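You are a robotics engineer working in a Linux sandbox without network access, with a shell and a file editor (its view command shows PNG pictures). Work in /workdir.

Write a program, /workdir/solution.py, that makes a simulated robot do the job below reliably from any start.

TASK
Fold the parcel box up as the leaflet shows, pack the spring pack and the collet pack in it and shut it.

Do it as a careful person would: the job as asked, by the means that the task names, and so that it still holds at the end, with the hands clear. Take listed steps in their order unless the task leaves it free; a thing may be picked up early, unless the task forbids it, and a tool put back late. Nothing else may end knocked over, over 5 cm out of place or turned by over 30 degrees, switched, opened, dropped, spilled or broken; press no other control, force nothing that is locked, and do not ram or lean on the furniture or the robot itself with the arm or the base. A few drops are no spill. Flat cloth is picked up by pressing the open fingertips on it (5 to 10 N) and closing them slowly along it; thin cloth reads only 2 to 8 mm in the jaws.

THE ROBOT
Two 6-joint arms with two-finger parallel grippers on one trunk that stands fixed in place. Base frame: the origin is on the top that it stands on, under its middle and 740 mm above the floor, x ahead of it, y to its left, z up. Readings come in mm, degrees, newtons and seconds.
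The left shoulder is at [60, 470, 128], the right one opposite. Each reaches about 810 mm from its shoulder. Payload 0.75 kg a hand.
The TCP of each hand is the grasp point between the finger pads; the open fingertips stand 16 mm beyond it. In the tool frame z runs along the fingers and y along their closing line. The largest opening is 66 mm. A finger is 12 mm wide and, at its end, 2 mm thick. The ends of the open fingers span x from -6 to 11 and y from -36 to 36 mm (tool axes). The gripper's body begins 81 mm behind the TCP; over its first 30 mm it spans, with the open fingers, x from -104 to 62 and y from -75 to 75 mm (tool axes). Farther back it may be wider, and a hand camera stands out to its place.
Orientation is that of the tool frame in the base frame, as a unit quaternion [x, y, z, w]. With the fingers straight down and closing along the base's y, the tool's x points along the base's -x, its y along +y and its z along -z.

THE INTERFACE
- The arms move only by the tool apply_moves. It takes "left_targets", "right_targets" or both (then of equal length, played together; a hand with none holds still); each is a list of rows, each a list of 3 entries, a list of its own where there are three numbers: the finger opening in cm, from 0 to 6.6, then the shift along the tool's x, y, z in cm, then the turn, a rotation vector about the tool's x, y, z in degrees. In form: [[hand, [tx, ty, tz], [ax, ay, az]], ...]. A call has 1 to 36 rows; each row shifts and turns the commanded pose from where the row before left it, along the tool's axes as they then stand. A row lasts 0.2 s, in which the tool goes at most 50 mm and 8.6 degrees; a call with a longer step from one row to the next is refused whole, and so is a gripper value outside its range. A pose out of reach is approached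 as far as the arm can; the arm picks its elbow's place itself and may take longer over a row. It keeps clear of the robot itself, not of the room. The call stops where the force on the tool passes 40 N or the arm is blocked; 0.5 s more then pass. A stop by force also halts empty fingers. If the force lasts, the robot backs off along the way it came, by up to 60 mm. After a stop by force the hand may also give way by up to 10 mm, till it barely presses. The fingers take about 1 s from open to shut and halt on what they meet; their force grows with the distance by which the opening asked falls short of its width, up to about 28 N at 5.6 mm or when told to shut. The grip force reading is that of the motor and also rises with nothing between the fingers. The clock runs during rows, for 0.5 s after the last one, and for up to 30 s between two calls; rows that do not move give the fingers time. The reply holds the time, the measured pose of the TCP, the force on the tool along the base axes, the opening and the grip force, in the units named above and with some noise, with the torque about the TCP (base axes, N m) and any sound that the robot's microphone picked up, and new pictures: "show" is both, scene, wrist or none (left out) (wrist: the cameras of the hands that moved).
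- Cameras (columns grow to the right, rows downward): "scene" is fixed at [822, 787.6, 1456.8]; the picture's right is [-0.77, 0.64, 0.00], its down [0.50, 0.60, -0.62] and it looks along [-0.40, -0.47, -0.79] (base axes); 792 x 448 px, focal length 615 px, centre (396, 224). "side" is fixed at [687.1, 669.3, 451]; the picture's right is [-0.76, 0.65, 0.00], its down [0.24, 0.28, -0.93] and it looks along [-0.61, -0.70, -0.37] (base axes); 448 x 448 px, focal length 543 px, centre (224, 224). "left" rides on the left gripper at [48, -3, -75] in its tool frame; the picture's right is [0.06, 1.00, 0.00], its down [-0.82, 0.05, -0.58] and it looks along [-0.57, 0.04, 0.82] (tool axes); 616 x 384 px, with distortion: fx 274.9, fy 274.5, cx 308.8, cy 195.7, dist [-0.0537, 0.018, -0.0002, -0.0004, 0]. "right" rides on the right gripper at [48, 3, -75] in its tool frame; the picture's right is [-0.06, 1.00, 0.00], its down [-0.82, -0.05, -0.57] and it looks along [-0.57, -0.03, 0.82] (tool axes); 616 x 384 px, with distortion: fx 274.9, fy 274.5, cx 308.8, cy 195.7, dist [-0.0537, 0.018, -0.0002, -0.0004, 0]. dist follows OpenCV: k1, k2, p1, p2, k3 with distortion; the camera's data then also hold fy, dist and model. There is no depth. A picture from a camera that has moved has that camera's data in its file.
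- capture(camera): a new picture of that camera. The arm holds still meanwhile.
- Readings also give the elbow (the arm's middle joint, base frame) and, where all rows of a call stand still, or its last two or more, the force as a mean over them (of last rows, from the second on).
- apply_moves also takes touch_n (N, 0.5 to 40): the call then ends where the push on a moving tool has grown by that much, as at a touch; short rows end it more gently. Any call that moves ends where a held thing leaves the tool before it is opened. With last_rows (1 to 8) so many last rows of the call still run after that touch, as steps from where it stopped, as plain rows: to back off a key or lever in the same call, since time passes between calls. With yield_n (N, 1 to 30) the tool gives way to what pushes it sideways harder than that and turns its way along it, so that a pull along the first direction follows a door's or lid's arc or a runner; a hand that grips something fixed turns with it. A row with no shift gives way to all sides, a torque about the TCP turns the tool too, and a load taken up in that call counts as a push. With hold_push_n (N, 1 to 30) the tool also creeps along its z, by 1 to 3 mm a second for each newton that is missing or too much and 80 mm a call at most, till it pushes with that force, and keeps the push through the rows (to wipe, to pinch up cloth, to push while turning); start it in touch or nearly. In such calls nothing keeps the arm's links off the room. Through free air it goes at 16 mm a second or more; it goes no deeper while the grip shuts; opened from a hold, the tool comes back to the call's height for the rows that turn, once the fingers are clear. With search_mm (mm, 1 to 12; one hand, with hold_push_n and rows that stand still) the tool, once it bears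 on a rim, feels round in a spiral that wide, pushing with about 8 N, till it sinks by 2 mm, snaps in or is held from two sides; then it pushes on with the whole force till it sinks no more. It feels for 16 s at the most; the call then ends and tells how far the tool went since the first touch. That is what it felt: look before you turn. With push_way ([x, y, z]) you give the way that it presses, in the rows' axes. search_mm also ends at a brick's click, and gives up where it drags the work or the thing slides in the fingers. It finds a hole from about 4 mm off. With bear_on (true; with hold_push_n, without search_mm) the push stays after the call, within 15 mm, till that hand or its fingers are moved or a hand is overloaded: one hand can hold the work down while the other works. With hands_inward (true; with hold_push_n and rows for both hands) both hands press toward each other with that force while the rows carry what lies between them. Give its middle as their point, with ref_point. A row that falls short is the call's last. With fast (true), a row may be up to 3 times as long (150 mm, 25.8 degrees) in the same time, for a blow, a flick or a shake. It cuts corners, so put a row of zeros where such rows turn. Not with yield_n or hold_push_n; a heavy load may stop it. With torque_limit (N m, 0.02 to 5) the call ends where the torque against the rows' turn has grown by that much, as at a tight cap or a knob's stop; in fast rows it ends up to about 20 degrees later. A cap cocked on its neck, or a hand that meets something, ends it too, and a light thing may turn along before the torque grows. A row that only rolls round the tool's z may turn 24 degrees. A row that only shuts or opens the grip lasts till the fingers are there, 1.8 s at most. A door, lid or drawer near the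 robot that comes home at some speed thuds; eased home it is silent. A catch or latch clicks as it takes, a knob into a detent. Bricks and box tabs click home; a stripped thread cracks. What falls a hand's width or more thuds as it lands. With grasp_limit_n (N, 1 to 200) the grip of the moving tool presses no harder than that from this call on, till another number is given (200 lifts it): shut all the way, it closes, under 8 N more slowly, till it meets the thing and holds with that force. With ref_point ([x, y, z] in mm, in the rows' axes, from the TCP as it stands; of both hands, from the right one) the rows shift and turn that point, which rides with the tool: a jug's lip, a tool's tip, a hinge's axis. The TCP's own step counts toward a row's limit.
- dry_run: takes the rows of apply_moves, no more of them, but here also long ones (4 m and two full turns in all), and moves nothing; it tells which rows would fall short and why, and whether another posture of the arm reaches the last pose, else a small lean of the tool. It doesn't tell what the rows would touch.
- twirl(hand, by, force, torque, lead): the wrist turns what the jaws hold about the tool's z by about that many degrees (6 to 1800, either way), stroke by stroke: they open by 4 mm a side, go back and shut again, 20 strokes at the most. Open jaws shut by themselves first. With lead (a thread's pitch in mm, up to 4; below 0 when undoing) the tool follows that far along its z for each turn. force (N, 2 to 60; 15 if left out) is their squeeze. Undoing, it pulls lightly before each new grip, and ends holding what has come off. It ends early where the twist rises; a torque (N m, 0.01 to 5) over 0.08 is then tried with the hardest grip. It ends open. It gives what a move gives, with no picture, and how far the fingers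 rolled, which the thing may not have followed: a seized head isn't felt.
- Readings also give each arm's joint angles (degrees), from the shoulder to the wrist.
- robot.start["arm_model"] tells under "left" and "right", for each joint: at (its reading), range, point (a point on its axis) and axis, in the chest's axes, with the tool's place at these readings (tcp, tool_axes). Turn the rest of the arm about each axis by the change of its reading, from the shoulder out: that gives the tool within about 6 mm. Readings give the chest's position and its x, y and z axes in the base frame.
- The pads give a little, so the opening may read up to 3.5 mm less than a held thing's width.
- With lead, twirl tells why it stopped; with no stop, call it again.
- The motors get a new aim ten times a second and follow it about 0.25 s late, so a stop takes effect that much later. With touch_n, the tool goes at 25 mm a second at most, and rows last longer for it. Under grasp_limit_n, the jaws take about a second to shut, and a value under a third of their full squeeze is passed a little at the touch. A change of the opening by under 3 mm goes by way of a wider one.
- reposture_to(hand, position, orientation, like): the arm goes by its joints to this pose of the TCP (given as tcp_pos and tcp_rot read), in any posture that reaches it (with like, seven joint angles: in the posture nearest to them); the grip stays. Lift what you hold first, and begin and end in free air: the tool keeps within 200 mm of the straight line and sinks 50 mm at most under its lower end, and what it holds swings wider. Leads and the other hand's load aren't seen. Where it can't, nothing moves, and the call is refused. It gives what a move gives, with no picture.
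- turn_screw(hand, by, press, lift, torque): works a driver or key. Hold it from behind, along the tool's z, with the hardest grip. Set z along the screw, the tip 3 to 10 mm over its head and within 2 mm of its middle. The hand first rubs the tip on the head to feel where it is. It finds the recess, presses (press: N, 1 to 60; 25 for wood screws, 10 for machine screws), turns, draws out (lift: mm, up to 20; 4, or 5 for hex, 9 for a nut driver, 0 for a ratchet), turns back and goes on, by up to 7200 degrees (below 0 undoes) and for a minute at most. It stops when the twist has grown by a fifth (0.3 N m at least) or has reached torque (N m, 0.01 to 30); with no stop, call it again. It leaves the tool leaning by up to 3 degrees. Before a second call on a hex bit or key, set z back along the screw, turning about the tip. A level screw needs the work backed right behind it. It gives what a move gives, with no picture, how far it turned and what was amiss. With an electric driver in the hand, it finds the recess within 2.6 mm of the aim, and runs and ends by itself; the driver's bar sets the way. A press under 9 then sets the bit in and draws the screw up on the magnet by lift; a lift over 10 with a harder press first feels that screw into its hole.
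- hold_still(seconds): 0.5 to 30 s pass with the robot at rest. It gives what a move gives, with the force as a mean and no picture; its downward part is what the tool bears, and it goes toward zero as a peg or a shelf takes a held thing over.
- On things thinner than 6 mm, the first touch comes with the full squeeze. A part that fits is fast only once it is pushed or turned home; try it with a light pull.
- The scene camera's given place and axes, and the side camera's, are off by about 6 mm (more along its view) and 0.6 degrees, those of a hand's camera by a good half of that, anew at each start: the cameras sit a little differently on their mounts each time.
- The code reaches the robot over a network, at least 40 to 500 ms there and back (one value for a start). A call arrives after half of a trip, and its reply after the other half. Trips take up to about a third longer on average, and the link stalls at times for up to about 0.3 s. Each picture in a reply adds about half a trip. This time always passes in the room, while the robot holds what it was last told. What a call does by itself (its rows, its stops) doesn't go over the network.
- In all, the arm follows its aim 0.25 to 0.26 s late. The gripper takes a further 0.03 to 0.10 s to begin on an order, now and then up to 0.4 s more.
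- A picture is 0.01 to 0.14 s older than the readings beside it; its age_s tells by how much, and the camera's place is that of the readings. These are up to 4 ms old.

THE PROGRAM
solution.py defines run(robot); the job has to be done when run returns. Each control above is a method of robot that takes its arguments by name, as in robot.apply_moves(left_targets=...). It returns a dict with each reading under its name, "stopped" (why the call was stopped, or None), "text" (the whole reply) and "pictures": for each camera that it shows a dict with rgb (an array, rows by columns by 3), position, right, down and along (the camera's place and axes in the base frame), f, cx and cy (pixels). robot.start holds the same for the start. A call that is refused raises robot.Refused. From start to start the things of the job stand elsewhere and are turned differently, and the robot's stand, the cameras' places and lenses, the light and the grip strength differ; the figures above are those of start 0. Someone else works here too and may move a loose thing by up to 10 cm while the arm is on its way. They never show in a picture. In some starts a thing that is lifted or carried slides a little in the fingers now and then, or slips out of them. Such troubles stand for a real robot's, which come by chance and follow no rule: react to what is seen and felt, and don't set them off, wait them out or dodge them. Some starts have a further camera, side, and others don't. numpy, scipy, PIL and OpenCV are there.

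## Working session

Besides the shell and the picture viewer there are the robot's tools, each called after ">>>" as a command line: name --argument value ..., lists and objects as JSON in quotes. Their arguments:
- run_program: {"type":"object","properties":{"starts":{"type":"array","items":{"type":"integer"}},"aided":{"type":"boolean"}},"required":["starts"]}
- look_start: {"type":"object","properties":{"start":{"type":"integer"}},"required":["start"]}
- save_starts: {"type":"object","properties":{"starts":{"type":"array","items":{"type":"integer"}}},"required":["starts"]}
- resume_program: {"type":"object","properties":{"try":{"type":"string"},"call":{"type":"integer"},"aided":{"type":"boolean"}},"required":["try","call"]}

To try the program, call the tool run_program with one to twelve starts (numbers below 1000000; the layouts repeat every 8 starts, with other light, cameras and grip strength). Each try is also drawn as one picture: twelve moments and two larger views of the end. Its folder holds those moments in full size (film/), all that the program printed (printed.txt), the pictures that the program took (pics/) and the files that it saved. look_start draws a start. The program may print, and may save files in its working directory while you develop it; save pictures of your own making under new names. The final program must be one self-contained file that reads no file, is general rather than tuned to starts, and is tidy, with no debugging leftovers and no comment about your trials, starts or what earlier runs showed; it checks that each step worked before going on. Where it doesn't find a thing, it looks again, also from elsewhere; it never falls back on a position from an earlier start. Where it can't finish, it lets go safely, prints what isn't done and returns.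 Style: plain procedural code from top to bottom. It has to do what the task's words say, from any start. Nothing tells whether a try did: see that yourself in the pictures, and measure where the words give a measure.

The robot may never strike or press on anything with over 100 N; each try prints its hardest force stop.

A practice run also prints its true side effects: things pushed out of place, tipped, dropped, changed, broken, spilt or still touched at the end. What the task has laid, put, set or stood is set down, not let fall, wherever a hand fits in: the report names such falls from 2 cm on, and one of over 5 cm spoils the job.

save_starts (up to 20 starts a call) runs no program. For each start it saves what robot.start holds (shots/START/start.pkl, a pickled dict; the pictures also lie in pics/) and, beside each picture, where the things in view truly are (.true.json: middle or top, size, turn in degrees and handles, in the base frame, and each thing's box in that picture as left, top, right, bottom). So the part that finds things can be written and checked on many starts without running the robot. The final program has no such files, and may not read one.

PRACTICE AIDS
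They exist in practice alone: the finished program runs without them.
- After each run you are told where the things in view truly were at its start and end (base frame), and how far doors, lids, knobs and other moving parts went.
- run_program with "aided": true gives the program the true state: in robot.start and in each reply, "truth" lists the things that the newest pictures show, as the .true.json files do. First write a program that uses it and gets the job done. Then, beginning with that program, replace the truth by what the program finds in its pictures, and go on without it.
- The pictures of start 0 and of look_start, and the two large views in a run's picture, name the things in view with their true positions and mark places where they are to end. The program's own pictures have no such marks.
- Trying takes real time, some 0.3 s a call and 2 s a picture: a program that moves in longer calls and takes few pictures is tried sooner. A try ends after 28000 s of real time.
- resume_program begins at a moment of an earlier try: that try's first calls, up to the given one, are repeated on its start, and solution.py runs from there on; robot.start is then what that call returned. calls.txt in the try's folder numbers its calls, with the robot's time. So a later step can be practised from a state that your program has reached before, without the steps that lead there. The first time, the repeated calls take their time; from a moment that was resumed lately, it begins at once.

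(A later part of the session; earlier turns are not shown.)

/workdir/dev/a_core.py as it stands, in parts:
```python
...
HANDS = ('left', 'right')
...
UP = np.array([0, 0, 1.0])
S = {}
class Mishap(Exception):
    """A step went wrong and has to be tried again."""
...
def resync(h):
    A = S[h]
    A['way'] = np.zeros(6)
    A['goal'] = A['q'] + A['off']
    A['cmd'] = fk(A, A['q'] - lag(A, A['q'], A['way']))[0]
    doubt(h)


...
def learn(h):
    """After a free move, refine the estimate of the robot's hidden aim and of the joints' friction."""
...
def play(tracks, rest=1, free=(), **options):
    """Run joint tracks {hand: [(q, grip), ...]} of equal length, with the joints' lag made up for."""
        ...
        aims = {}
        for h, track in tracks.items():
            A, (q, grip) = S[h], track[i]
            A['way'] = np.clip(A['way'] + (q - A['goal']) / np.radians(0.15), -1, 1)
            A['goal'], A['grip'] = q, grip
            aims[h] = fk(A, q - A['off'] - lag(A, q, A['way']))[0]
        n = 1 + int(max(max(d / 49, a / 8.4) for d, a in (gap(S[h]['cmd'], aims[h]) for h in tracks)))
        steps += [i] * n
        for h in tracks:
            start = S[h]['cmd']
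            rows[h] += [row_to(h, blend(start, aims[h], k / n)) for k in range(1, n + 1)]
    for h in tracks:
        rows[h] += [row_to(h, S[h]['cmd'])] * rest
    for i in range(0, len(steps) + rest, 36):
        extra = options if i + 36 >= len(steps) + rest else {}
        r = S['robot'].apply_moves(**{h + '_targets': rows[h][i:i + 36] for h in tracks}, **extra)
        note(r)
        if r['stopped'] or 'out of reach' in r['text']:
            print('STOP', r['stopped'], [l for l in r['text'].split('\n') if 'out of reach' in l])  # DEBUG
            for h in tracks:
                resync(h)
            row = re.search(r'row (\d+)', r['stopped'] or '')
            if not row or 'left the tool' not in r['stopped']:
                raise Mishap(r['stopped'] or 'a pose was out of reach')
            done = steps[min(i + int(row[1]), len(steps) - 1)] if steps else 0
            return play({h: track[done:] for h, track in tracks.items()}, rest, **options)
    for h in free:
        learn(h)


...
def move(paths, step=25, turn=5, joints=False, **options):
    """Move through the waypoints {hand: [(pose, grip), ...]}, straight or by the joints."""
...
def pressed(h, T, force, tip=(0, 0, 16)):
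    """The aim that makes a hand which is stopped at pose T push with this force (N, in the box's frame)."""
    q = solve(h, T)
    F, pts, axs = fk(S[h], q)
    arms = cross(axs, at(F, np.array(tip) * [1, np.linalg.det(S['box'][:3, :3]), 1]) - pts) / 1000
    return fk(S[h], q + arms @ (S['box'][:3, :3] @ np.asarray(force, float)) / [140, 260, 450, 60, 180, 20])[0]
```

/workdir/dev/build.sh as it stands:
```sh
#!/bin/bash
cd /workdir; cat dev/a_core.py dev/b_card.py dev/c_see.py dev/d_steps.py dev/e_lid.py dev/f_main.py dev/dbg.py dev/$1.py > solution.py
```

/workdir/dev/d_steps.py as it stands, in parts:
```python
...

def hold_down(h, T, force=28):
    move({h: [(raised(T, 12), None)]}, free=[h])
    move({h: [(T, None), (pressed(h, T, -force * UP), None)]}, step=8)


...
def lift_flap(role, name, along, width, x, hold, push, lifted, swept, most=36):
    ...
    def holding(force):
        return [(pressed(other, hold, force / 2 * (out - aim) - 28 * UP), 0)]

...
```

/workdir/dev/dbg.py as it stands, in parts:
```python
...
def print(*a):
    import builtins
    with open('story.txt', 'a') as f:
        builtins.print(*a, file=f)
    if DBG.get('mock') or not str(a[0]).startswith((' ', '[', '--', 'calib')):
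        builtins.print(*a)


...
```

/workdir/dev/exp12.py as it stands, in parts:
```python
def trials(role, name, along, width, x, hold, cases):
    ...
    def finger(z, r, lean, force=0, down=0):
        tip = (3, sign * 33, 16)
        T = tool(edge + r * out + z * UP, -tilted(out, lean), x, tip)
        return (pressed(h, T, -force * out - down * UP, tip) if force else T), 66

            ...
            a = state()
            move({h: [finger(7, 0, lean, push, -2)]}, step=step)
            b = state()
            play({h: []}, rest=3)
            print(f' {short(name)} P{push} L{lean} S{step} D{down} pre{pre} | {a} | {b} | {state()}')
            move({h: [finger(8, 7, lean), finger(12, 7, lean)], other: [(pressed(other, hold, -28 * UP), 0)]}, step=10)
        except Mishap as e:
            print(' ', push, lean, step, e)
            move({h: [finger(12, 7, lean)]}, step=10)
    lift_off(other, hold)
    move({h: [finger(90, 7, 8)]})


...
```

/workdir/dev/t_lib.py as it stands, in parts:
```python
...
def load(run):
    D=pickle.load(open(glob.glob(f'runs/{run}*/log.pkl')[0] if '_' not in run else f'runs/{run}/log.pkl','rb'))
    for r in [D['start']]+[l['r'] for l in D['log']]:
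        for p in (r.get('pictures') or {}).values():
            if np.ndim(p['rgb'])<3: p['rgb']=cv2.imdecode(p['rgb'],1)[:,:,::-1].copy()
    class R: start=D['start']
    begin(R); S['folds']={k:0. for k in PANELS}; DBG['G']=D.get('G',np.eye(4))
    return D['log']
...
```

```bash
cd /workdir; python3 - <<'E'
import re
p='dev/a_core.py'; s=open(p).read()
old=s[s.index("            for h in tracks:\n                resync(h)\n"):s.index("    for h in free:\n        learn(h)")]
new='''            held = {h: [(S[h]['goal'], S[h]['grip'])] * (steps[-1] + 1 if steps else 1) for h in HANDS}
            for h in HANDS if r['stopped'] else tracks:
                resync(h)
            row = re.search(r'row (\\d+)', r['stopped'] or '')
            if not row or 'left the tool' not in r['stopped']:
                raise Mishap(r['stopped'] or 'a pose was out of reach')
            done = steps[min(i + int(row[1]), len(steps) - 1)] if steps else 0
            return play({h: (tracks.get(h) or held[h])[done:] for h in HANDS}, rest, **options)
'''
s=s.replace(old,new); open(p,'w').write(s)
p='dev/d_steps.py'; s=open(p).read()
s=s.replace("def hold_down(h, T, force=28):","def hold_down(h, T, force=22):").replace("(out - aim) - 28 * UP","(out - aim) - 22 * UP")
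open(p,'w').write(s)
p='dev/exp12.py'; s=open(p).read()
s=s.replace("28 * UP","22 * UP")
s=s.replace("""            move({h: [finger(12, 7, lean)]}, step=10)
""","""            move({h: [finger(12, 7, lean)], other: [(pressed(other, hold, -22 * UP), 0)]}, step=10)
""")
open(p,'w').write(s)
E
grep -n "left the tool" -r runs/038_start29/story.txt | head; python3 dev/t_tr.py 2>&1 | head -3; cat dev/t_tr.py; dev/build.sh exp12
```

```text
52:STOP stopped in row 13 (left hand): the held thing left the tool; the commanded pose is now the measured one []
54:STOP stopped in row 8 (left hand): the held thing left the tool; the commanded pose is now the measured one []
Traceback (most recent call last):
  File "/workdir/dev/t_tr.py", line 4, in <module>
    D=pickle.load(open(f'runs/{sys.argv[1]}/log.pkl','rb')); L=D['log']
"""t_tr.py run first last [hands] [tipx,tipy(of half gap),tipz]: where the fingertips were in the box's frame."""
import sys; sys.path.insert(0,'dev')
from t_lib import *
D=pickle.load(open(f'runs/{sys.argv[1]}/log.pkl','rb')); L=D['log']
class R: start=D['start']
begin(R)
for i in range(int(sys.argv[2])-1,int(sys.argv[3])):
    l=L[i]; B=l['box']; out=[]
    for h in HANDS:
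        if len(sys.argv)>4 and h[0] not in sys.argv[4]: continue
        T=inv(B)@l[h]['true']; g=l['r'].get(h+'_grip_width',0)
        if h+'_wrist_force' not in l['r']: continue
        out.append(f"{h[0]} {at(T,[3,g/2,16])}{at(T,[3,-g/2,16])} g{g:.0f} F{(np.array(l['r'][h+'_wrist_force'])@B[:3,:3]).round()}")
    print(i+1,l['tag'],*out)
```

```bash
cd /workdir; sed -n 40,62p runs/038_start29/story.txt; python3 - <<'E'
import sys; sys.path.insert(0,'dev')
import pickle, numpy as np
np.set_printoptions(suppress=True,precision=1,linewidth=200)
L=pickle.load(open('runs/038_start29/log.pkl','rb'))['log']
for i,l in enumerate(L):
    if l['r'].get('stopped'):
        for j in (i-1,i,i+1):
            r=L[j]['r']
            if 'left_wrist_force' in r: print(j+1, r['t'], r['left_wrist_force'], r['right_wrist_force'], r['right_tcp_pos'], r.get('stopped'))
        print()
E
```

```text
roll: stopped in row 7 (left hand): the force on the tool passed its limit at 40 N (the readings are from after the stop); the commanded pose is now the measured one
    in roll_front:825 move:269 play:228
ASTRAY right (np.float64(19.065606245796616), np.float64(4.144613216393455))
[184] t=486 look [212.8 -32.6] err[ 0.4 37.4 -0.3] moved[ -2.5 -45.   -0.3] front:90/51 | e++=85 e-+=84 front=51 inner=9 s+=68 top=68
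ASTRAY right (np.float64(8.257021766253594), np.float64(1.7193486489358416))
  [191] slid [ 2.3 -6.7 -0.1]  front=48 s-=67
[195] t=505 look [214.5 -19.5] err[ 0.1  0.5 -0. ] moved[ 2.3 -0.  -0.2] |
  [201] roof [ 0.1 -0.3 -0. ]  e++=136 e-+=137 front=93 s+=80 s-=79
  [206] side [4.3 0.8 1.2]  e-+=109 s-=90 top=75
  [211] side [-0.1  0.5 -0.3]  e++=90 e-+=95 front=90 s+=92 top=77
  [216] held [-0.1  0.5 -0.3]  s+=89
  [218] astride [-0.1  0.5 -0.3]  e-+=89 front=86 inner=16 top=88
STOP stopped in row 13 (left hand): the held thing left the tool; the commanded pose is now the measured one []
  [221] rolled [-0.5  0.7 -0.2]  front=90 inner=56 top=98
STOP stopped in row 8 (left hand): the held thing left the tool; the commanded pose is now the measured one []
  [225] pinched [ 0.8  7.1 -0.3]  inner=63
      l at[ 2.7 93.3 12.8] off[-0.3  0.3 -1.3] F[ 1.1 -0.6 10.8] g23.9
  [227] rock9 [ 1.5  2.9 -0.2]  inner=92 top=77
      l at[ 3.6 93.  14.6] off[0.6 0.  0.6] F[ 3.5 -5.8 -1.9] g16.1
  [229] rock-7 [ 2.1  0.9 -0. ]  inner=100 top=72
      l at[ 3.9 92.2 15.4] off[ 0.9 -0.8  1.4] F[-2.5 10.7  5.1] g15.8
  [231] rock11 [1.9 0.1 0.3] tilt1 inner=108
      l at[ 3.5 92.7 13.7] off[ 0.5 -0.3 -0.3] F[  3.4 -12.6   0.4] g11.7
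174 458.7 [1.3, -2.5, 2.8] [-0.2, -2.0, 5.2] [221.1, -96.4, 25.7] stopped in row 7 (left hand): the force on the tool passed its limit at 40 N (the readings are from after the stop); the commanded pose is now the measured one
175 465.0 [1.4, 2.1, 6.8] [0.0, -0.8, 2.6] [221.6, -96.7, 26.0] None

219 557.7 [3.2, -7.7, 3.0] [-0.6, -2.3, 5.2] [222.2, -90.0, 25.6] stopped in row 13 (left hand): the held thing left the tool; the commanded pose is now the measured one
220 558.9 [-2.7, 10.5, -0.4] [-1.4, -0.5, 1.6] [222.2, -89.8, 25.8] None

222 561.5 [1.2, -0.8, 0.9] [-1.3, 0.6, 0.3] [222.2, -89.9, 25.8] stopped in row 8 (left hand): the held thing left the tool; the commanded pose is now the measured one
223 562.7 [-0.2, 4.0, 3.9] [-0.6, 2.1, 0.3] [222.1, -89.6, 26.0] None
```

>>> run_program --starts '[24,27]' --aided true

```text
start 24: the program ran to its end; ended at 294 s after 147 calls; force stops 0; side effects: none; picture: runs/040_start24/film.png
truly, at the start (base frame, mm): parcel box middle [166.0, -2.0, 2.0], turned 174.0 degrees; spring pack middle [79.0, 306.0, 9.0], turned -155.0 degrees; parcel box inside top [165.0, -4.0, 3.0], turned 174.0 degrees; collet pack middle [217.0, 252.0, 9.0], turned 161.0 degrees; parcel box left side middle [283.0, -14.0, 2.0], turned to 0.0 degrees (shut 90.0, open 0.0); parcel box left front ear middle [295.0, 108.0, 2.0], turned to -0.0 degrees (shut 90.0, open 0.0); parcel box left back ear middle [271.0, -136.0, 2.0], turned to 0.0 degrees (shut 90.0, open 0.0); parcel box front wall middle [178.0, 121.0, 2.0], turned to -0.0 degrees (shut 90.0, open 0.0); parcel box wall top middle [181.0, 150.0, 2.0], turned to -0.0 degrees (shut 90.0, open 0.0); parcel box back wall middle [153.0, -125.0, 2.0], turned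 to -0.0 degrees (shut 90.0, open 0.0); parcel box inner wall middle [184.0, 180.0, 2.0], turned to -0.0 degrees (shut 90.0, open 0.0); parcel box right side middle [48.0, 10.0, 2.0], turned to 0.0 degrees (shut 90.0, open 0.0); parcel box left lid wing middle [249.0, -256.0, 2.0], turned to 0.0 degrees (shut 90.0, open 0.0); parcel box right front ear middle [60.0, 132.0, 2.0], turned to -0.0 degrees (shut 90.0, open 0.0); parcel box right back ear middle [36.0, -112.0, 2.0], turned to 0.0 degrees (shut 90.0, open 0.0); parcel box lid middle [142.0, -242.0, 2.0], turned to 0.0 degrees (shut 90.0, open 0.0)
truly, at the end (base frame, mm): parcel box middle [232.0, -46.0, 2.0], turned -177.0 degrees; spring pack middle [79.0, 306.0, 9.0], turned -155.0 degrees; parcel box inside top [232.0, -48.0, 3.0], turned -177.0 degrees; collet pack middle [217.0, 252.0, 9.0], turned 161.0 degrees; parcel box inner wall middle [223.0, 136.0, 2.0], turned to 0.9 degrees (shut 90.0, open 0.0); parcel box back wall middle [238.0, -169.0, 2.0], turned to 0.0 degrees (shut 90.0, open 0.0); parcel box lid middle [244.0, -287.0, 2.0], turned to -0.0 degrees (shut 90.0, open 0.0); parcel box wall top middle [224.0, 107.0, 2.0], turned to 0.3 degrees (shut 90.0, open 0.0); parcel box front wall middle [226.0, 77.0, 2.0], turned to 0.0 degrees (shut 90.0, open 0.0); parcel box left lid wing middle [352.0, -285.0, 2.0], turned to 0.2 degrees (shut 90.0, open 0.0); parcel box left back ear middle [356.0, -162.0, 2.0], turned to 0.1 degrees (shut 90.0, open 0.0); parcel box left front ear middle [344.0, 82.0, 2.0], turned to 0.1 degrees (shut 90.0, open 0.0); parcel box right lid wing middle [137.0, -296.0, 2.0], turned to 0.1 degrees (shut 90.0, open 0.0); parcel box right back ear middle [120.0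, -174.0, 2.0], turned to 0.3 degrees (shut 90.0, open 0.0); parcel box right front ear middle [108.0, 70.0, 2.0], turned to 0.1 degrees (shut 90.0, open 0.0); parcel box lid flap middle [250.0, -400.0, 2.0], turned to 0.1 degrees (shut 90.0, open 0.0)
truly, parts that move: parcel box left side turns from 90 (shut) to 0 (open) degrees: 0 at the start, 0 to 0.3 on the way, 0.2 at the end; parcel box left front ear turns from 90 (shut) to 0 (open) degrees: -0 at the start, -0 to 0.1 on the way, 0.1 at the end; parcel box left back ear turns from 90 (shut) to 0 (open) degrees: 0 at the start, 0 to 0.1 on the way, 0.1 at the end; parcel box front wall turns from 90 (shut) to 0 (open) degrees: -0 at the start, -0.1 to 5.5 on the way, 0 at the end; parcel box wall top turns from 90 (shut) to 0 (open) degrees: -0 at the start, -0.2 to 4.1 on the way, 0.3 at the end; parcel box back wall turns from 90 (shut) to 0 (open) degrees: -0 at the start, -0 to 0.2 on the way, 0 at the end; parcel box inner wall turns from 90 (shut) to 0 (open) degrees: -0 at the start, -0 to 3.7 on the way, 0.9 at the end; parcel box right side turns from 90 (shut) to 0 (open) degrees: 0 at the start, 0 to 7.3 on the way, 0.7 at the end

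start 27: the program ran to its end; ended at 281 s after 147 calls; force stops 0; side effects: none; picture: runs/040_start27/film.png
truly, at the start (base frame, mm): parcel box middle [211.0, -2.0, 2.0], turned 173.0 degrees; spring pack middle [67.0, 313.0, 9.0], turned -155.0 degrees; parcel box inside top [210.0, -4.0, 3.0], turned 173.0 degrees; collet pack middle [200.0, 322.0, 9.0], turned -144.0 degrees; parcel box left lid wing middle [287.0, -258.0, 2.0], turned to 0.0 degrees (shut 90.0, open 0.0); parcel box lid flap middle [166.0, -354.0, 2.0], turned to 0.0 degrees (shut 90.0, open 0.0); parcel box inner wall middle [234.0, 179.0, 2.0], turned to -0.0 degrees (shut 90.0, open 0.0); parcel box lid middle [180.0, -241.0, 2.0], turned to 0.0 degrees (shut 90.0, open 0.0); parcel box wall top middle [230.0, 150.0, 2.0], turned to -0.0 degrees (shut 90.0, open 0.0); parcel box front wall middle [226.0, 120.0, 2.0], turned to -0.0 degrees (shut 90.0, open 0.0); parcel box left front ear middle [343.0, 105.0, 2.0], turned to -0.0 degrees (shut 90.0, open 0.0); parcel box left back ear middle [312.0, -138.0, 2.0], turned to 0.0 degrees (shut 90.0, open 0.0); parcel box right front ear middle [109.0, 134.0, 2.0], turned to -0.0 degrees (shut 90.0, open 0.0); parcel box back wall middle [195.0, -124.0, 2.0], turned to -0.0 degrees (shut 90.0, open 0.0); parcel box right lid wing middle [73.0, -231.0, 2.0], turned to 0.0 degrees (shut 90.0, open 0.0)
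truly, at the end (base frame, mm): parcel box middle [240.0, -45.0, 2.0], turned -177.0 degrees; spring pack middle [67.0, 313.0, 9.0], turned -155.0 degrees; parcel box inside top [240.0, -47.0, 3.0], turned -177.0 degrees; collet pack middle [200.0, 322.0, 9.0], turned -144.0 degrees; parcel box inner wall middle [231.0, 137.0, 2.0], turned to 0.2 degrees (shut 90.0, open 0.0); parcel box wall top middle [232.0, 108.0, 2.0], turned to 0.3 degrees (shut 90.0, open 0.0); parcel box back wall middle [246.0, -168.0, 2.0], turned to 0.0 degrees (shut 90.0, open 0.0); parcel box lid middle [252.0, -286.0, 2.0], turned to -0.0 degrees (shut 90.0, open 0.0); parcel box front wall middle [234.0, 78.0, 2.0], turned to 0.0 degrees (shut 90.0, open 0.0); parcel box left lid wing middle [360.0, -284.0, 2.0], turned to 0.2 degrees (shut 90.0, open 0.0); parcel box left back ear middle [364.0, -162.0, 2.0], turned to 0.3 degrees (shut 90.0, open 0.0); parcel box left front ear middle [351.0, 83.0, 2.0], turned to 0.0 degrees (shut 90.0, open 0.0); parcel box right lid wing middle [144.0, -295.0, 2.0], turned to 0.1 degrees (shut 90.0, open 0.0); parcel box right back ear middle [128.0, -173.0, 2.0], turned to 0.5 degrees (shut 90.0, open 0.0); parcel box right front ear middle [116.0, 71.0, 2.0], turned to 0.8 degrees (shut 90.0, open 0.0); parcel box lid flap middle [258.0, -399.0, 2.0], turned to 0.2 degrees (shut 90.0, open 0.0)
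truly, parts that move: parcel box left lid wing turns from 90 (shut) to 0 (open) degrees: 0 at the start, 0 to 0.2 on the way, 0.2 at the end; parcel box lid flap turns from 90 (shut) to 0 (open) degrees: 0 at the start, 0 to 0.2 on the way, 0.2 at the end; parcel box inner wall turns from 90 (shut) to 0 (open) degrees: -0 at the start, -0 to 2.5 on the way, 0.2 at the end; parcel box lid turns from 90 (shut) to 0 (open) degrees: 0 at the start, -0.2 to 0 on the way, -0 at the end; parcel box wall top turns from 90 (shut) to 0 (open) degrees: -0 at the start, -0.3 to 3 on the way, 0.3 at the end; parcel box front wall turns from 90 (shut) to 0 (open) degrees: -0 at the start, -0.1 to 5.9 on the way, 0 at the end; parcel box left front ear turns from 90 (shut) to 0 (open) degrees: -0 at the start, -0 to -0 on the way, 0 at the end; parcel box left back ear turns from 90 (shut) to 0 (open) degrees: 0 at the start, 0 to 0.4 on the way, 0.3 at the end
```

```bash
cd /workdir; cat runs/040_start24/story.txt runs/040_start27/story.txt
```

```text
calibrated 7 [164.3  -3.1] [-0.  -0.3  0.2  1.4 -1.  -0.4] [-1.  -0.1  0.   1.8  1.7  0.5]
[10] t=48 look [164.7  -3.4] err[ 0.5 -0.3  0.1] moved[-0.1 -0.  -0. ] |
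[20] t=68 look [226.1 -32. ] err[ 0.2  0.  -0.1] moved[ 1.9  0.  -2. ] |
 s- P20 L8 S2 D4 pre4 | tip  -0.2  0.7 edge  0.0 F 27 | tip  -3.7  4.9 edge  4.4 F 20 | tip  -3.9  5.3 edge  4.9 F 20
 s- P20 L8 S8 D4 pre4 | tip  -3.0  0.6 edge  0.5 F 27 | tip  -3.7  4.2 edge  4.3 F 20 | tip  -3.9  4.8 edge  4.8 F 19
 s- P20 L8 S20 D4 pre0 | tip  -3.2  0.5 edge  0.6 F 22 | tip  -5.0  4.3 edge  4.3 F 20 | tip  -5.2  4.8 edge  4.8 F 21
 s- P20 L0 S8 D4 pre0 | tip  -4.0  2.1 edge  0.6 F 22 | tip  -6.0  6.5 edge  3.5 F 20 | tip  -6.2  7.3 edge  4.4 F 20
 s- P20 L-6 S8 D4 pre0 | tip  -8.2  8.6 edge  0.7 F 21 | tip -31.7  9.1 edge  0.7 F  1 | tip -31.8  9.5 edge  0.7 F  1
 s- P20 L16 S8 D4 pre0 | tip  -4.1  1.0 edge  0.6 F 22 | tip  -4.6  4.9 edge  4.9 F 20 | tip  -4.7  5.4 edge  5.4 F 21
 s- P20 L8 S8 D12 pre0 | tip  -3.4  0.6 edge  0.6 F 23 | tip  -4.6  4.6 edge  4.4 F 20 | tip  -4.7  5.3 edge  4.9 F 21
 s- P20 L0 S8 D12 pre0 | tip  -3.1  2.1 edge  0.6 F 23 | tip  -5.6  5.8 edge  4.3 F 20 | tip  -6.2  6.2 edge  3.5 F 20
 s- P26 L8 S8 D4 pre0 | tip  -5.0  0.8 edge  0.7 F 27 | tip  -8.2  3.9 edge  4.3 F 25 | tip  -8.9  4.6 edge  4.7 F 25
 s- P12 L8 S8 D4 pre0 | tip   3.2  0.4 edge  0.6 F 16 | tip  -8.7  6.3 edge  6.3 F  8 | tip  -8.8  6.9 edge  6.8 F  8
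 s- P12 L0 S8 D4 pre0 | tip  -1.3  2.8 edge  0.3 F 16 | tip -18.1  6.9 edge  0.1 F  1 | tip -18.5  7.5 edge  0.1 F  1
 s- P20 L8 S2 D4 pre4 | tip  -8.9  0.6 edge  0.0 F 23 | tip -10.5  5.3 edge  4.7 F 15 | tip -10.6  5.6 edge  5.1 F 14
[88] t=193 look [232.1 -34. ] err[ 0.3  0.  -0.1] moved[ 6.  -1.8  3.6] |
 inner P14 L8 S2 D4 pre4 | tip  -1.7  0.3 edge  0.0 F 21 | tip  -3.3  9.7 edge  9.5 F 12 | tip  -3.5 10.2 edge 10.1 F 11
 inner P14 L8 S8 D4 pre0 | tip  -3.3  0.2 edge  1.9 F 19 | tip  -4.0 10.7 edge 12.7 F 11 | tip  -4.1 11.5 edge 13.3 F 11
 inner P14 L0 S8 D4 pre0 | tip  -3.5  1.9 edge  2.0 F 21 | tip  -4.0 10.8 edge 10.8 F 10 | tip  -4.2 11.6 edge 11.5 F 11
 inner P14 L-6 S8 D4 pre0 | tip -10.7  7.2 edge  1.8 F 13 | tip -12.4 14.1 edge  2.0 F -0 | tip -12.7 14.7 edge  2.0 F  0
 inner P14 L16 S8 D4 pre0 | tip  -3.4  0.7 edge  0.7 F 17 | tip  -4.1 11.4 edge 11.8 F 11 | tip  -4.2 11.9 edge 12.2 F 11
 inner P14 L30 S8 D4 pre0 | tip  -4.2  1.1 edge  2.2 F 14 | tip  -6.2 12.4 edge 16.0 F  5 | tip  -7.0 12.9 edge 16.9 F  5
 inner P22 L8 S8 D4 pre0 | tip  -7.7  1.2 edge  2.3 F 17 | tip -12.2 14.3 edge 15.4 F  9 | tip -14.0 15.3 edge 16.8 F  7
 inner P22 L0 S8 D4 pre0 | tip -12.9  1.4 edge -0.1 F 17 | tip -13.8 12.7 edge 11.5 F  9 | tip -14.3 13.2 edge 11.9 F  7
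 inner P14 L0 S8 D12 pre0 | tip  -9.2  1.1 edge  0.9 F 13 | tip -12.5 14.8 edge  1.1 F  1 | tip -13.1 15.3 edge  1.1 F -1
 inner P14 L8 S2 D4 pre4 | tip -13.9  3.2 edge  1.1 F  7 | tip -13.1 14.9 edge  1.1 F -1 | tip -13.4 15.6 edge  1.1 F -0
[146] t=294 look [230.3 -48. ] err[ 0.2 -0.3  0.1] moved[ -2.2 -13.6   0.9] |
calibrated 7 [201.9  -2.2] [-0.3  0.1  0.6  0.9  1.8  0.1] [-0.8 -0.4 -0.3  2.4  3.3 -1.9]
[10] t=48 look [202.   -2.4] err[ 0.2 -0.3  0. ] moved[ 0.  0. -0.] |
[20] t=66 look [226.1 -32.3] err[ 0.2 -0.2 -0.1] moved[ 1.9 -0.2 -0.6] |
 s- P20 L8 S2 D4 pre4 | tip  -0.6  2.1 edge  0.1 F 28 | tip  -4.1  6.7 edge  4.8 F 20 | tip  -4.3  7.3 edge  5.4 F 20
 s- P20 L8 S8 D4 pre4 | tip  -3.6  2.2 edge  0.4 F 28 | tip  -4.5  7.5 edge  5.7 F 18 | tip  -4.6  7.9 edge  6.2 F 19
 s- P20 L8 S20 D4 pre0 | tip  -3.9  2.1 edge  0.2 F 20 | tip  -5.1  7.8 edge  6.1 F 20 | tip  -5.3  8.3 edge  6.6 F 20
 s- P20 L0 S8 D4 pre0 | tip  -4.2  3.8 edge  0.4 F 22 | tip  -6.0  8.8 edge  4.6 F 18 | tip  -6.3  9.2 edge  5.1 F 18
 s- P20 L-6 S8 D4 pre0 | tip  -9.2  9.8 edge  0.6 F 19 | tip -29.1  9.5 edge  0.6 F -1 | tip -29.2 10.0 edge  0.6 F -0
 s- P20 L16 S8 D4 pre0 | tip  -3.5  2.3 edge  0.6 F 22 | tip  -4.2  8.5 edge  6.6 F 21 | tip  -4.3  8.7 edge  6.9 F 21
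 s- P20 L8 S8 D12 pre0 | tip   5.3  1.8 edge  0.3 F 26 | tip  -4.4  7.2 edge  5.4 F 21 | tip  -4.7  8.0 edge  6.3 F 21
 s- P20 L0 S8 D12 pre0 | tip  -3.1  3.4 edge  0.4 F 23 | tip  -6.5  9.0 edge  6.0 F 18 | tip  -6.7  9.5 edge  6.5 F 17
 s- P26 L8 S8 D4 pre0 | tip  -5.6  2.1 edge  0.3 F 27 | tip  -8.4  7.0 edge  5.1 F 24 | tip  -8.8  7.6 edge  5.8 F 24
 s- P12 L8 S8 D4 pre0 | tip   4.4  1.8 edge  0.5 F 18 | tip  -8.5  8.4 edge  6.6 F  8 | tip  -8.5  8.9 edge  7.1 F  7
 s- P12 L0 S8 D4 pre0 | tip   2.6  4.3 edge  0.2 F 17 | tip -17.7  9.3 edge  0.0 F -0 | tip -17.7  9.8 edge  0.0 F  2
 s- P20 L8 S2 D4 pre4 | tip  -8.2  2.1 edge  0.0 F 23 | tip  -9.2  7.5 edge  5.5 F 16 | tip  -9.2  8.0 edge  5.8 F 17
[88] t=185 look [231.3 -32.8] err[ 0.4 -0.3  0.1] moved[ 5.  -0.3  3. ] |
 inner P14 L8 S2 D4 pre4 | tip  -1.6 -0.0 edge  0.2 F 20 | tip  -1.3  7.6 edge  7.8 F 10 | tip  -1.3  8.1 edge  8.2 F 10
 inner P14 L8 S8 D4 pre0 | tip  -2.0 -0.0 edge  3.2 F 19 | tip  -2.2  8.3 edge 11.6 F  9 | tip  -2.3  8.7 edge 12.2 F 10
 inner P14 L0 S8 D4 pre0 | tip  -2.0  2.0 edge  1.8 F 23 | tip  -2.6  8.6 edge  8.7 F  9 | tip  -2.6  9.2 edge  9.3 F  7
 inner P14 L-6 S8 D4 pre0 | tip  -6.6  7.3 edge  2.2 F 17 | tip  -9.4  9.7 edge  2.4 F  1 | tip  -9.8 10.2 edge  2.4 F  0
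 inner P14 L16 S8 D4 pre0 | tip  -2.5  0.3 edge  1.0 F 13 | tip  -2.7  9.3 edge  9.9 F  8 | tip  -2.8  9.7 edge 10.3 F  8
 inner P14 L30 S8 D4 pre0 | tip  -3.1  0.8 edge  2.5 F 14 | tip  -3.6  9.8 edge 11.6 F  5 | tip  -3.8 10.1 edge 12.0 F  8
 inner P22 L8 S8 D4 pre0 | tip  -3.4  0.1 edge  2.1 F 20 | tip -12.3 14.2 edge 16.0 F  2 | tip -12.9 14.6 edge 16.7 F  4
 inner P22 L0 S8 D4 pre0 | tip -12.8  1.5 edge  0.3 F 10 | tip -17.4 14.0 edge  1.7 F  0 | tip -17.9 14.8 edge  1.7 F -1
 inner P14 L0 S8 D12 pre0 | tip  -4.6  1.4 edge  0.3 F 14 | tip -10.7 12.7 edge  0.5 F  1 | tip -11.1 13.2 edge  0.5 F  1
 inner P14 L8 S2 D4 pre4 | tip -12.3  2.8 edge  0.5 F  7 | tip -11.0 12.8 edge  0.5 F  1 | tip -11.1 13.3 edge  0.5 F -0
[146] t=281 look [231.3 -45.3] err[0.4 0.2 0. ] moved[ -0.5 -13.    0.6] |
```

```bash
cd /workdir; cat dev/mock.py; cat dev/scan.py; cat dev/exp11.py; cat dev/t_lib.py; cat dev/margins.sh
```

```text
"""Run solution.py on a kinematic stand-in and print the small clearances of each call."""
import sys,pickle,importlib.util,numpy as np
sys.path.insert(0,'dev')
from util import LAY
from scipy.spatial import cKDTree
from scipy.spatial.transform import Rotation as Rot
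sp=importlib.util.spec_from_file_location('sol','solution.py'); M=importlib.util.module_from_spec(sp); sp.loader.exec_module(M)
def boxpts(x0,x1,y0,y1,z0,z1,d=7):
    g=np.stack(np.meshgrid(*[np.linspace(a,b,max(2,int((b-a)/d)+1)) for a,b in((x0,x1),(y0,y1),(z0,z1))],indexing='ij'),-1)
    m=np.ones(g.shape[:3],bool); m[1:-1,1:-1,1:-1]=False; return g[m]
BODY=dict(rail=boxpts(-37,25,-75,75,-104,-76),cam=boxpts(25,62,-22,22,-96,-72),big=np.vstack([boxpts(-110,-55,-22,22,-140,-92),boxpts(-55,-30,-15,15,-130,-105)]),motor=boxpts(-35,35,-35,35,-180,-104),wrist=boxpts(-40,40,-40,40,-235,-180,10))
def fingers(g):
    P=[]
    for z in np.arange(16,-77,-4.):
        x0,x1=np.interp(-z,[-16,52],[-3,-28]),np.interp(-z,[-16,52],[9,28]); y0=np.interp(-z,[-16,55],[0,6.5]); y1=np.interp(-z,[-16,35,55],[1.5,23,27])
        p=boxpts(x0,x1,y0,y1,z,z,4)+[0,g/2,0]; P+=[p,p*[1,-1,1]]
    return np.unique(np.vstack(P),axis=0)
def cardpts(name):
    import cv2
    poly=np.array(M.PANELS[name][3],np.float32); P=[]
    for a,b in zip(poly,np.roll(poly,1,0)): P+=list(np.linspace(a,b,int(np.linalg.norm(a-b)/3)+2))
    P+=[(x,y) for x in np.arange(poly[:,0].min(),poly[:,0].max(),4) for y in np.arange(poly[:,1].min(),poly[:,1].max(),4) if cv2.pointPolygonTest(poly,(float(x),float(y)),False)>0]
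    return cKDTree(np.c_[np.array(P),np.full(len(P),1.5)])
CARD={k:cardpts(k) for k in M.PANELS}
class Refused(Exception): pass
class Robot:
    mock=True; Refused=Refused
    def __init__(s,n,pose=None):
        s.start=pickle.load(open(f'shots/{n}/start.pkl','rb')); s.start['mock']=True; x,y,a=pose or LAY[n%8]; s.box=M.plan_frame(x,y,np.radians(a)); s.folds={}; s.front=n%8==7; s.r=dict(s.start); s.r['pictures']={}; s.n=0; s.t=0
    def apply_moves(s,**k): return s.r
    def hold_still(s,**k): return s.r
R=Robot(int(sys.argv[1]),[float(x) for x in sys.argv[2].split(',')] if len(sys.argv)>2 else None)
import os
for kv in os.environ.get('FOLDS','').split():
    k,v=kv.split('=')
    for n in M.PANELS:
        if n==k or n[0]==k: R.folds[n]=float(v)
def play(tracks,rest=1,free=(),tag='',**o):
    S=M.S; worst={}; S['last']=R.r; n=len(next(iter(tracks.values()))); R.n+=1; R.t+=.2*(n+rest)+.5
    def put(k,d,lim=12):
        if d<lim: worst[k]=min(worst.get(k,99),d)
    for i in range(n):
        for h in tracks:
            S[h]['goal'],S[h]['grip']=tracks[h][i]; S[h]['q']=S[h]['goal']-S[h]['off']
            m=np.degrees(np.minimum(S[h]['goal']-S[h]['lim'][:,0],S[h]['lim'][:,1]-S[h]['goal']))
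            put(f'{h[0]}.j{m.argmin()+1}',m.min(),5)
            if abs(S[h]['goal'][4])<.2: put(f'{h[0]}.wrist-straight',np.degrees(abs(S[h]['goal'][4])))
        if i%2 and i<n-1: continue
        W={}
        for h in M.HANDS:
            T,pts,_=M.fk(S[h],S[h]['goal']); W[h]={p:M.at(T,v) for p,v in dict(BODY,fing=fingers(S[h]['grip'])).items()}
            u=M.unit(pts[4]-pts[3]); e=M.frame(u,[.01,.02,1]); W[h]['arm']=pts[4]+boxpts(-33,33,-33,33,-270,0,14)@e.T
        for p,v in W['left'].items():
            t=cKDTree(v)
            for q,w in W['right'].items(): put(f'l.{p}-r.{q}',t.query(w,distance_upper_bound=15)[0].min())
        for h in tracks:
            for p,v in W[h].items():
                rr=np.hypot(v[:,0],v[:,1]); put(f'{h[0]}.{p}-mast',min((rr-22).min(),np.hypot(np.maximum(rr-46,0),np.maximum(v[:,2]-75,0)).min()),22)
                for y in (470,-470): put(f'{h[0]}.{p}-base',np.hypot(np.maximum(np.hypot(v[:,0]-60,v[:,1]-y)-55,0),np.maximum(v[:,2]-170,0)).min())
                if p!='fing': put(f'{h[0]}.{p}-table',v[:,2].min())
                if R.front:
                    w=M.at(M.inv(M.mat([475,-22,0],M.rotm([0,0,np.radians(4)]))),v)
                    put(f'{h[0]}.{p}-leaflet',np.linalg.norm(np.maximum(0,np.c_[(-96.5+.364*w[:,2]-w[:,0])*.94,np.abs(w[:,1])-210,w[:,2]-265]),axis=1).min(),22)
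                if not R.front: put(f'{h[0]}.{p}-behind',(v[:,0]+70+.36*v[:,2]).min())
                if p in('arm','wrist') and v[:,2].min()>300: continue
                loc=M.at(M.inv(S['box']),v)
                for k,t in CARD.items():
                    if p=='fing' and not sys._getframe(1).f_locals.get('joints'): continue
                    put(f'{h[0]}.{p}-{M.short(k)}',t.query(M.at(M.inv(M.panel_pose(k,S['folds'])),loc),distance_upper_bound=15)[0].min()-1.5,8)
    if os.environ.get('Q'): print(R.n,*[(h[0],np.degrees(S[h]['goal']).round()) for h in tracks])
    if worst: print(R.n,[f.f_code.co_name+':'+str(f.f_lineno) for f in (sys._getframe(2),sys._getframe(3)) if f.f_code.co_name not in ('hover','hold_down')][0],' '.join(f'{k}={v:.0f}' for k,v in worst.items()))
    return True
M.play=play; M.pressed=lambda h,T,*a,**k:T; M.dump=lambda:None; M.DBG['mock']=True
PK={0:((79,306,-155),(217,252,161)),1:((13,286,165),(231,302,-177)),2:((42,240,-176),(198,307,-153)),3:((67,313,-155),(200,322,-144)),4:((49,296,148),(267,272,178)),5:((4,331,149),(189,345,-164)),6:((-2,275,139),(223,327,151)),7:((270,-292,-15),(34,-340,22))}
def survey():
    S=M.S; S['box']=R.box; S['F'],S['K']=M.HANDS if R.box[1,1]>0 else M.HANDS[::-1]
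    for h in M.HANDS: S[h]['goal']=S[h]['q']=np.radians(M.SURVEY[-1])
    return True
def find_pack(name):
    x,y,a=PK[int(sys.argv[1])%8][name!='spring']; P=M.mat([x,y,0],M.rotm([0,0,np.radians(a)]))
    M.hover(F=(M.raised(M.pack_grasp(P),115)@M.mat([30,0,0]),66)); return P
M.survey=survey; M.look=lambda *a,**k:M.go_to_rest(); M.check_grip=lambda *a:None; M.find_pack=find_pack
exec(os.environ.get('PATCH',''))
M.run(R); print('calls',R.n,'time',round(R.t))
"""scan.py [stage,...]: least joint margin (degrees) of each stage against the box's place b; X = out of reach."""
import sys; sys.path.insert(0,'dev')
from t_lib import *
import traceback
class R: start=pickle.load(open('shots/2/start.pkl','rb'))
begin(R); S['F'],S['K']=HANDS; DBG['mock']=True; W={}
def play(tracks,**o):
    for h,t in tracks.items():
        for q,g in t:
            m=np.degrees(np.minimum(q-S[h]['lim'][:,0],S[h]['lim'][:,1]-q))
            if m.min()<W['m'][0]: W['m']=m.min(),f'{h[0]}{m.argmin()+1}'
        S[h]['goal'],S[h]['grip']=t[-1]; S[h]['q']=t[-1][0]
M.play=play; M.pressed=lambda h,T,*a,**k:T; M.check_grip=lambda *a:None; M.learn=lambda h:None
bs=range(-70,111,15); print(' '*12,*[f'{b:6d}' for b in bs])
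for what,place,least,step,*args in M.stages():
    if what in('spring','collet'): continue
    place=place or (216,228,68); f0=dict(S['folds']); out=[]; after=None
    for b in (bs if len(sys.argv)<2 or what in sys.argv[1].split(',') else [place[2]]):
        S['folds']=dict(f0); S['box']=plan_frame((place[0]+place[1])/2,b,np.pi); W['m']=99,''
        try:
            for h in HANDS: S[h]['goal']=solve(h,rest_pose(h))
            step(*args); out.append(f"{W['m'][0]:3.0f}{W['m'][1]} "); after=S['folds']
        except Mishap as e:
            out.append(f"X{str(e)[4]}{traceback.extract_tb(sys.exc_info()[2])[1].lineno:<4d}")
    S['folds']=after or f0
    if len(out)>1: print(f'{what:9s}{place[2]:4d}',*out)


def probe_play(tracks, rest=1, free=(), **options):
    import traceback
    name = [f'{f.name}:{f.lineno}' for f in traceback.extract_stack() if f.name in DBG['steps']][-1]
    for h, track in tracks.items():
        A = S[h]
        q0, way = DBG['real'][h], [q for q, _ in track]
        lead = list(np.linspace(q0, A['goal'], 9)[1:])
        way = [way[i] for i in np.unique(np.linspace(0, len(way) - 1, 26).round().astype(int))]
        cmd, rows = DBG['cmd'][h], []
        for q in lead + way:
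            aim = fk(A, q - A['off'])[0]
            D, cmd = inv(cmd) @ aim, aim
            rows.append([track[-1][1] / 10, (D[:3, 3] / 10).tolist(), np.degrees(rotv(D[:3, :3])).tolist()])
        try:
            text = S['robot'].dry_run(**{h + '_targets': rows})['text']
        except S['robot'].Refused as e:
            text = 'short refused ' + str(e)
        DBG['texts'].append((DBG['place'], name, h, len(way), text))
        A['goal'], A['grip'] = track[-1]
        A['q'] = A['goal'] - A['off']


def run(robot):
    global play, check_grip, learn, pressed
    begin(robot)
    survey()
    look()
    bring_to(220, 230, -25)
    bring_to(180, 190, 10)
    hover(**{role: (tool(toward(S[role]) * 330 + [130, 0, 260], -UP, toward(S[role])), 66) for role in 'FK'})
    dump()
    DBG.update(mock=True, texts=[], real={h: S[h]['goal'] for h in HANDS}, cmd={h: S[h]['cmd'] for h in HANDS})
    DBG['steps'] = 'fold_side fold_ear crease_top raise_front roll_front raise_back crease_wing crease_flap tuck_wings tuck_flap'.split()
    play, check_grip, learn, pressed = probe_play, lambda *a: None, lambda h: None, lambda h, T, *a: T
    side = np.sign(S['box'][1, 1])
    for dx, db in ((0, 0), (-12, -15), (-24, -30)):
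        S['folds'] = dict.fromkeys(PANELS, 0.0)
        for what, place, least, step, *args in stages():
            if place or what == 'shut':
                place = place or (216, 228, 55)
                DBG['place'] = what, args, dx, db
                S['box'] = plan_frame((place[0] + 5 if what == 'far side' else (place[0] + place[1]) / 2) + dx, (place[2] + db) * side, np.pi * (side > 0))
                for h in HANDS:
                    S[h]['goal'] = solve(h, rest_pose(h))
                try:
                    step(*args)
                except Mishap as e:
                    print(DBG['place'], e)
    pickle.dump(DBG['texts'], open('texts.pkl', 'wb'))
import sys,pickle,importlib.util,numpy as np,time,cv2,glob
sys.path.insert(0,'dev')
from util import LAY
sp=importlib.util.spec_from_file_location('sol','solution.py'); M=importlib.util.module_from_spec(sp); sp.loader.exec_module(M)
globals().update({k:getattr(M,k) for k in dir(M) if not k.startswith('__')})
def err(B,T):
    D=inv(T)@B; return np.r_[D[:2,3],np.degrees(np.arctan2(D[1,0],D[0,0]))].round(2)
def load(run):
    D=pickle.load(open(glob.glob(f'runs/{run}*/log.pkl')[0] if '_' not in run else f'runs/{run}/log.pkl','rb'))
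    for r in [D['start']]+[l['r'] for l in D['log']]:
        for p in (r.get('pictures') or {}).values():
            if np.ndim(p['rgb'])<3: p['rgb']=cv2.imdecode(p['rgb'],1)[:,:,::-1].copy()
    class R: start=D['start']
    begin(R); S['folds']={k:0. for k in PANELS}; DBG['G']=D.get('G',np.eye(4))
    return D['log']
def overlay(p,T,box,folds,sc=1,flip=True,gain=None):
    v=make_view(p,T,white_balance([p]) if gain is None else gain); im=cv2.resize(p['rgb'][:,:,::-1],None,fx=sc,fy=sc,interpolation=cv2.INTER_CUBIC if sc>=1 else cv2.INTER_AREA)
    panel,local,uv,n,clear=rims_in_view(v,T,all_panels(box,folds))
    f,real=find_edges(v,uv,n,clear,2)
    for u,r in zip(uv,real):
        if np.abs(u).max()<2000: cv2.circle(im,tuple(np.int32(((u+.5)*sc-.5)*16)),14,(0,200,0) if r else (0,0,255),-1,cv2.LINE_AA,4)
    return im[::-1,::-1].copy() if flip else im
def sheet(ims,cols,name='m.png'):
    h=max(i.shape[0] for i in ims); w=max(i.shape[1] for i in ims)
    ims=[cv2.copyMakeBorder(i,0,h-i.shape[0],0,w-i.shape[1],0) for i in ims]
    while len(ims)%cols: ims.append(ims[0]*0)
    cv2.imwrite(name,np.vstack([np.hstack(ims[i:i+cols]) for i in range(0,len(ims),cols)]))
#!/bin/bash
# margins.sh layout dx db : IK failures and joint margins with every place shifted
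PATCH="
def bring_to(a,c,b):
    s=np.sign(M.S['box'][1,1]); M.S['box']=M.plan_frame((a+c)/2+($2),(b+($3))*s,np.pi*(s>0)+np.radians(${4:-0})); M.go_to_rest()
M.bring_to=bring_to" python3 dev/mock.py $1 | grep -E "cannot|in [a-z_]+:|\.j[0-9]|straight|STUCK" | cut -c1-110
```

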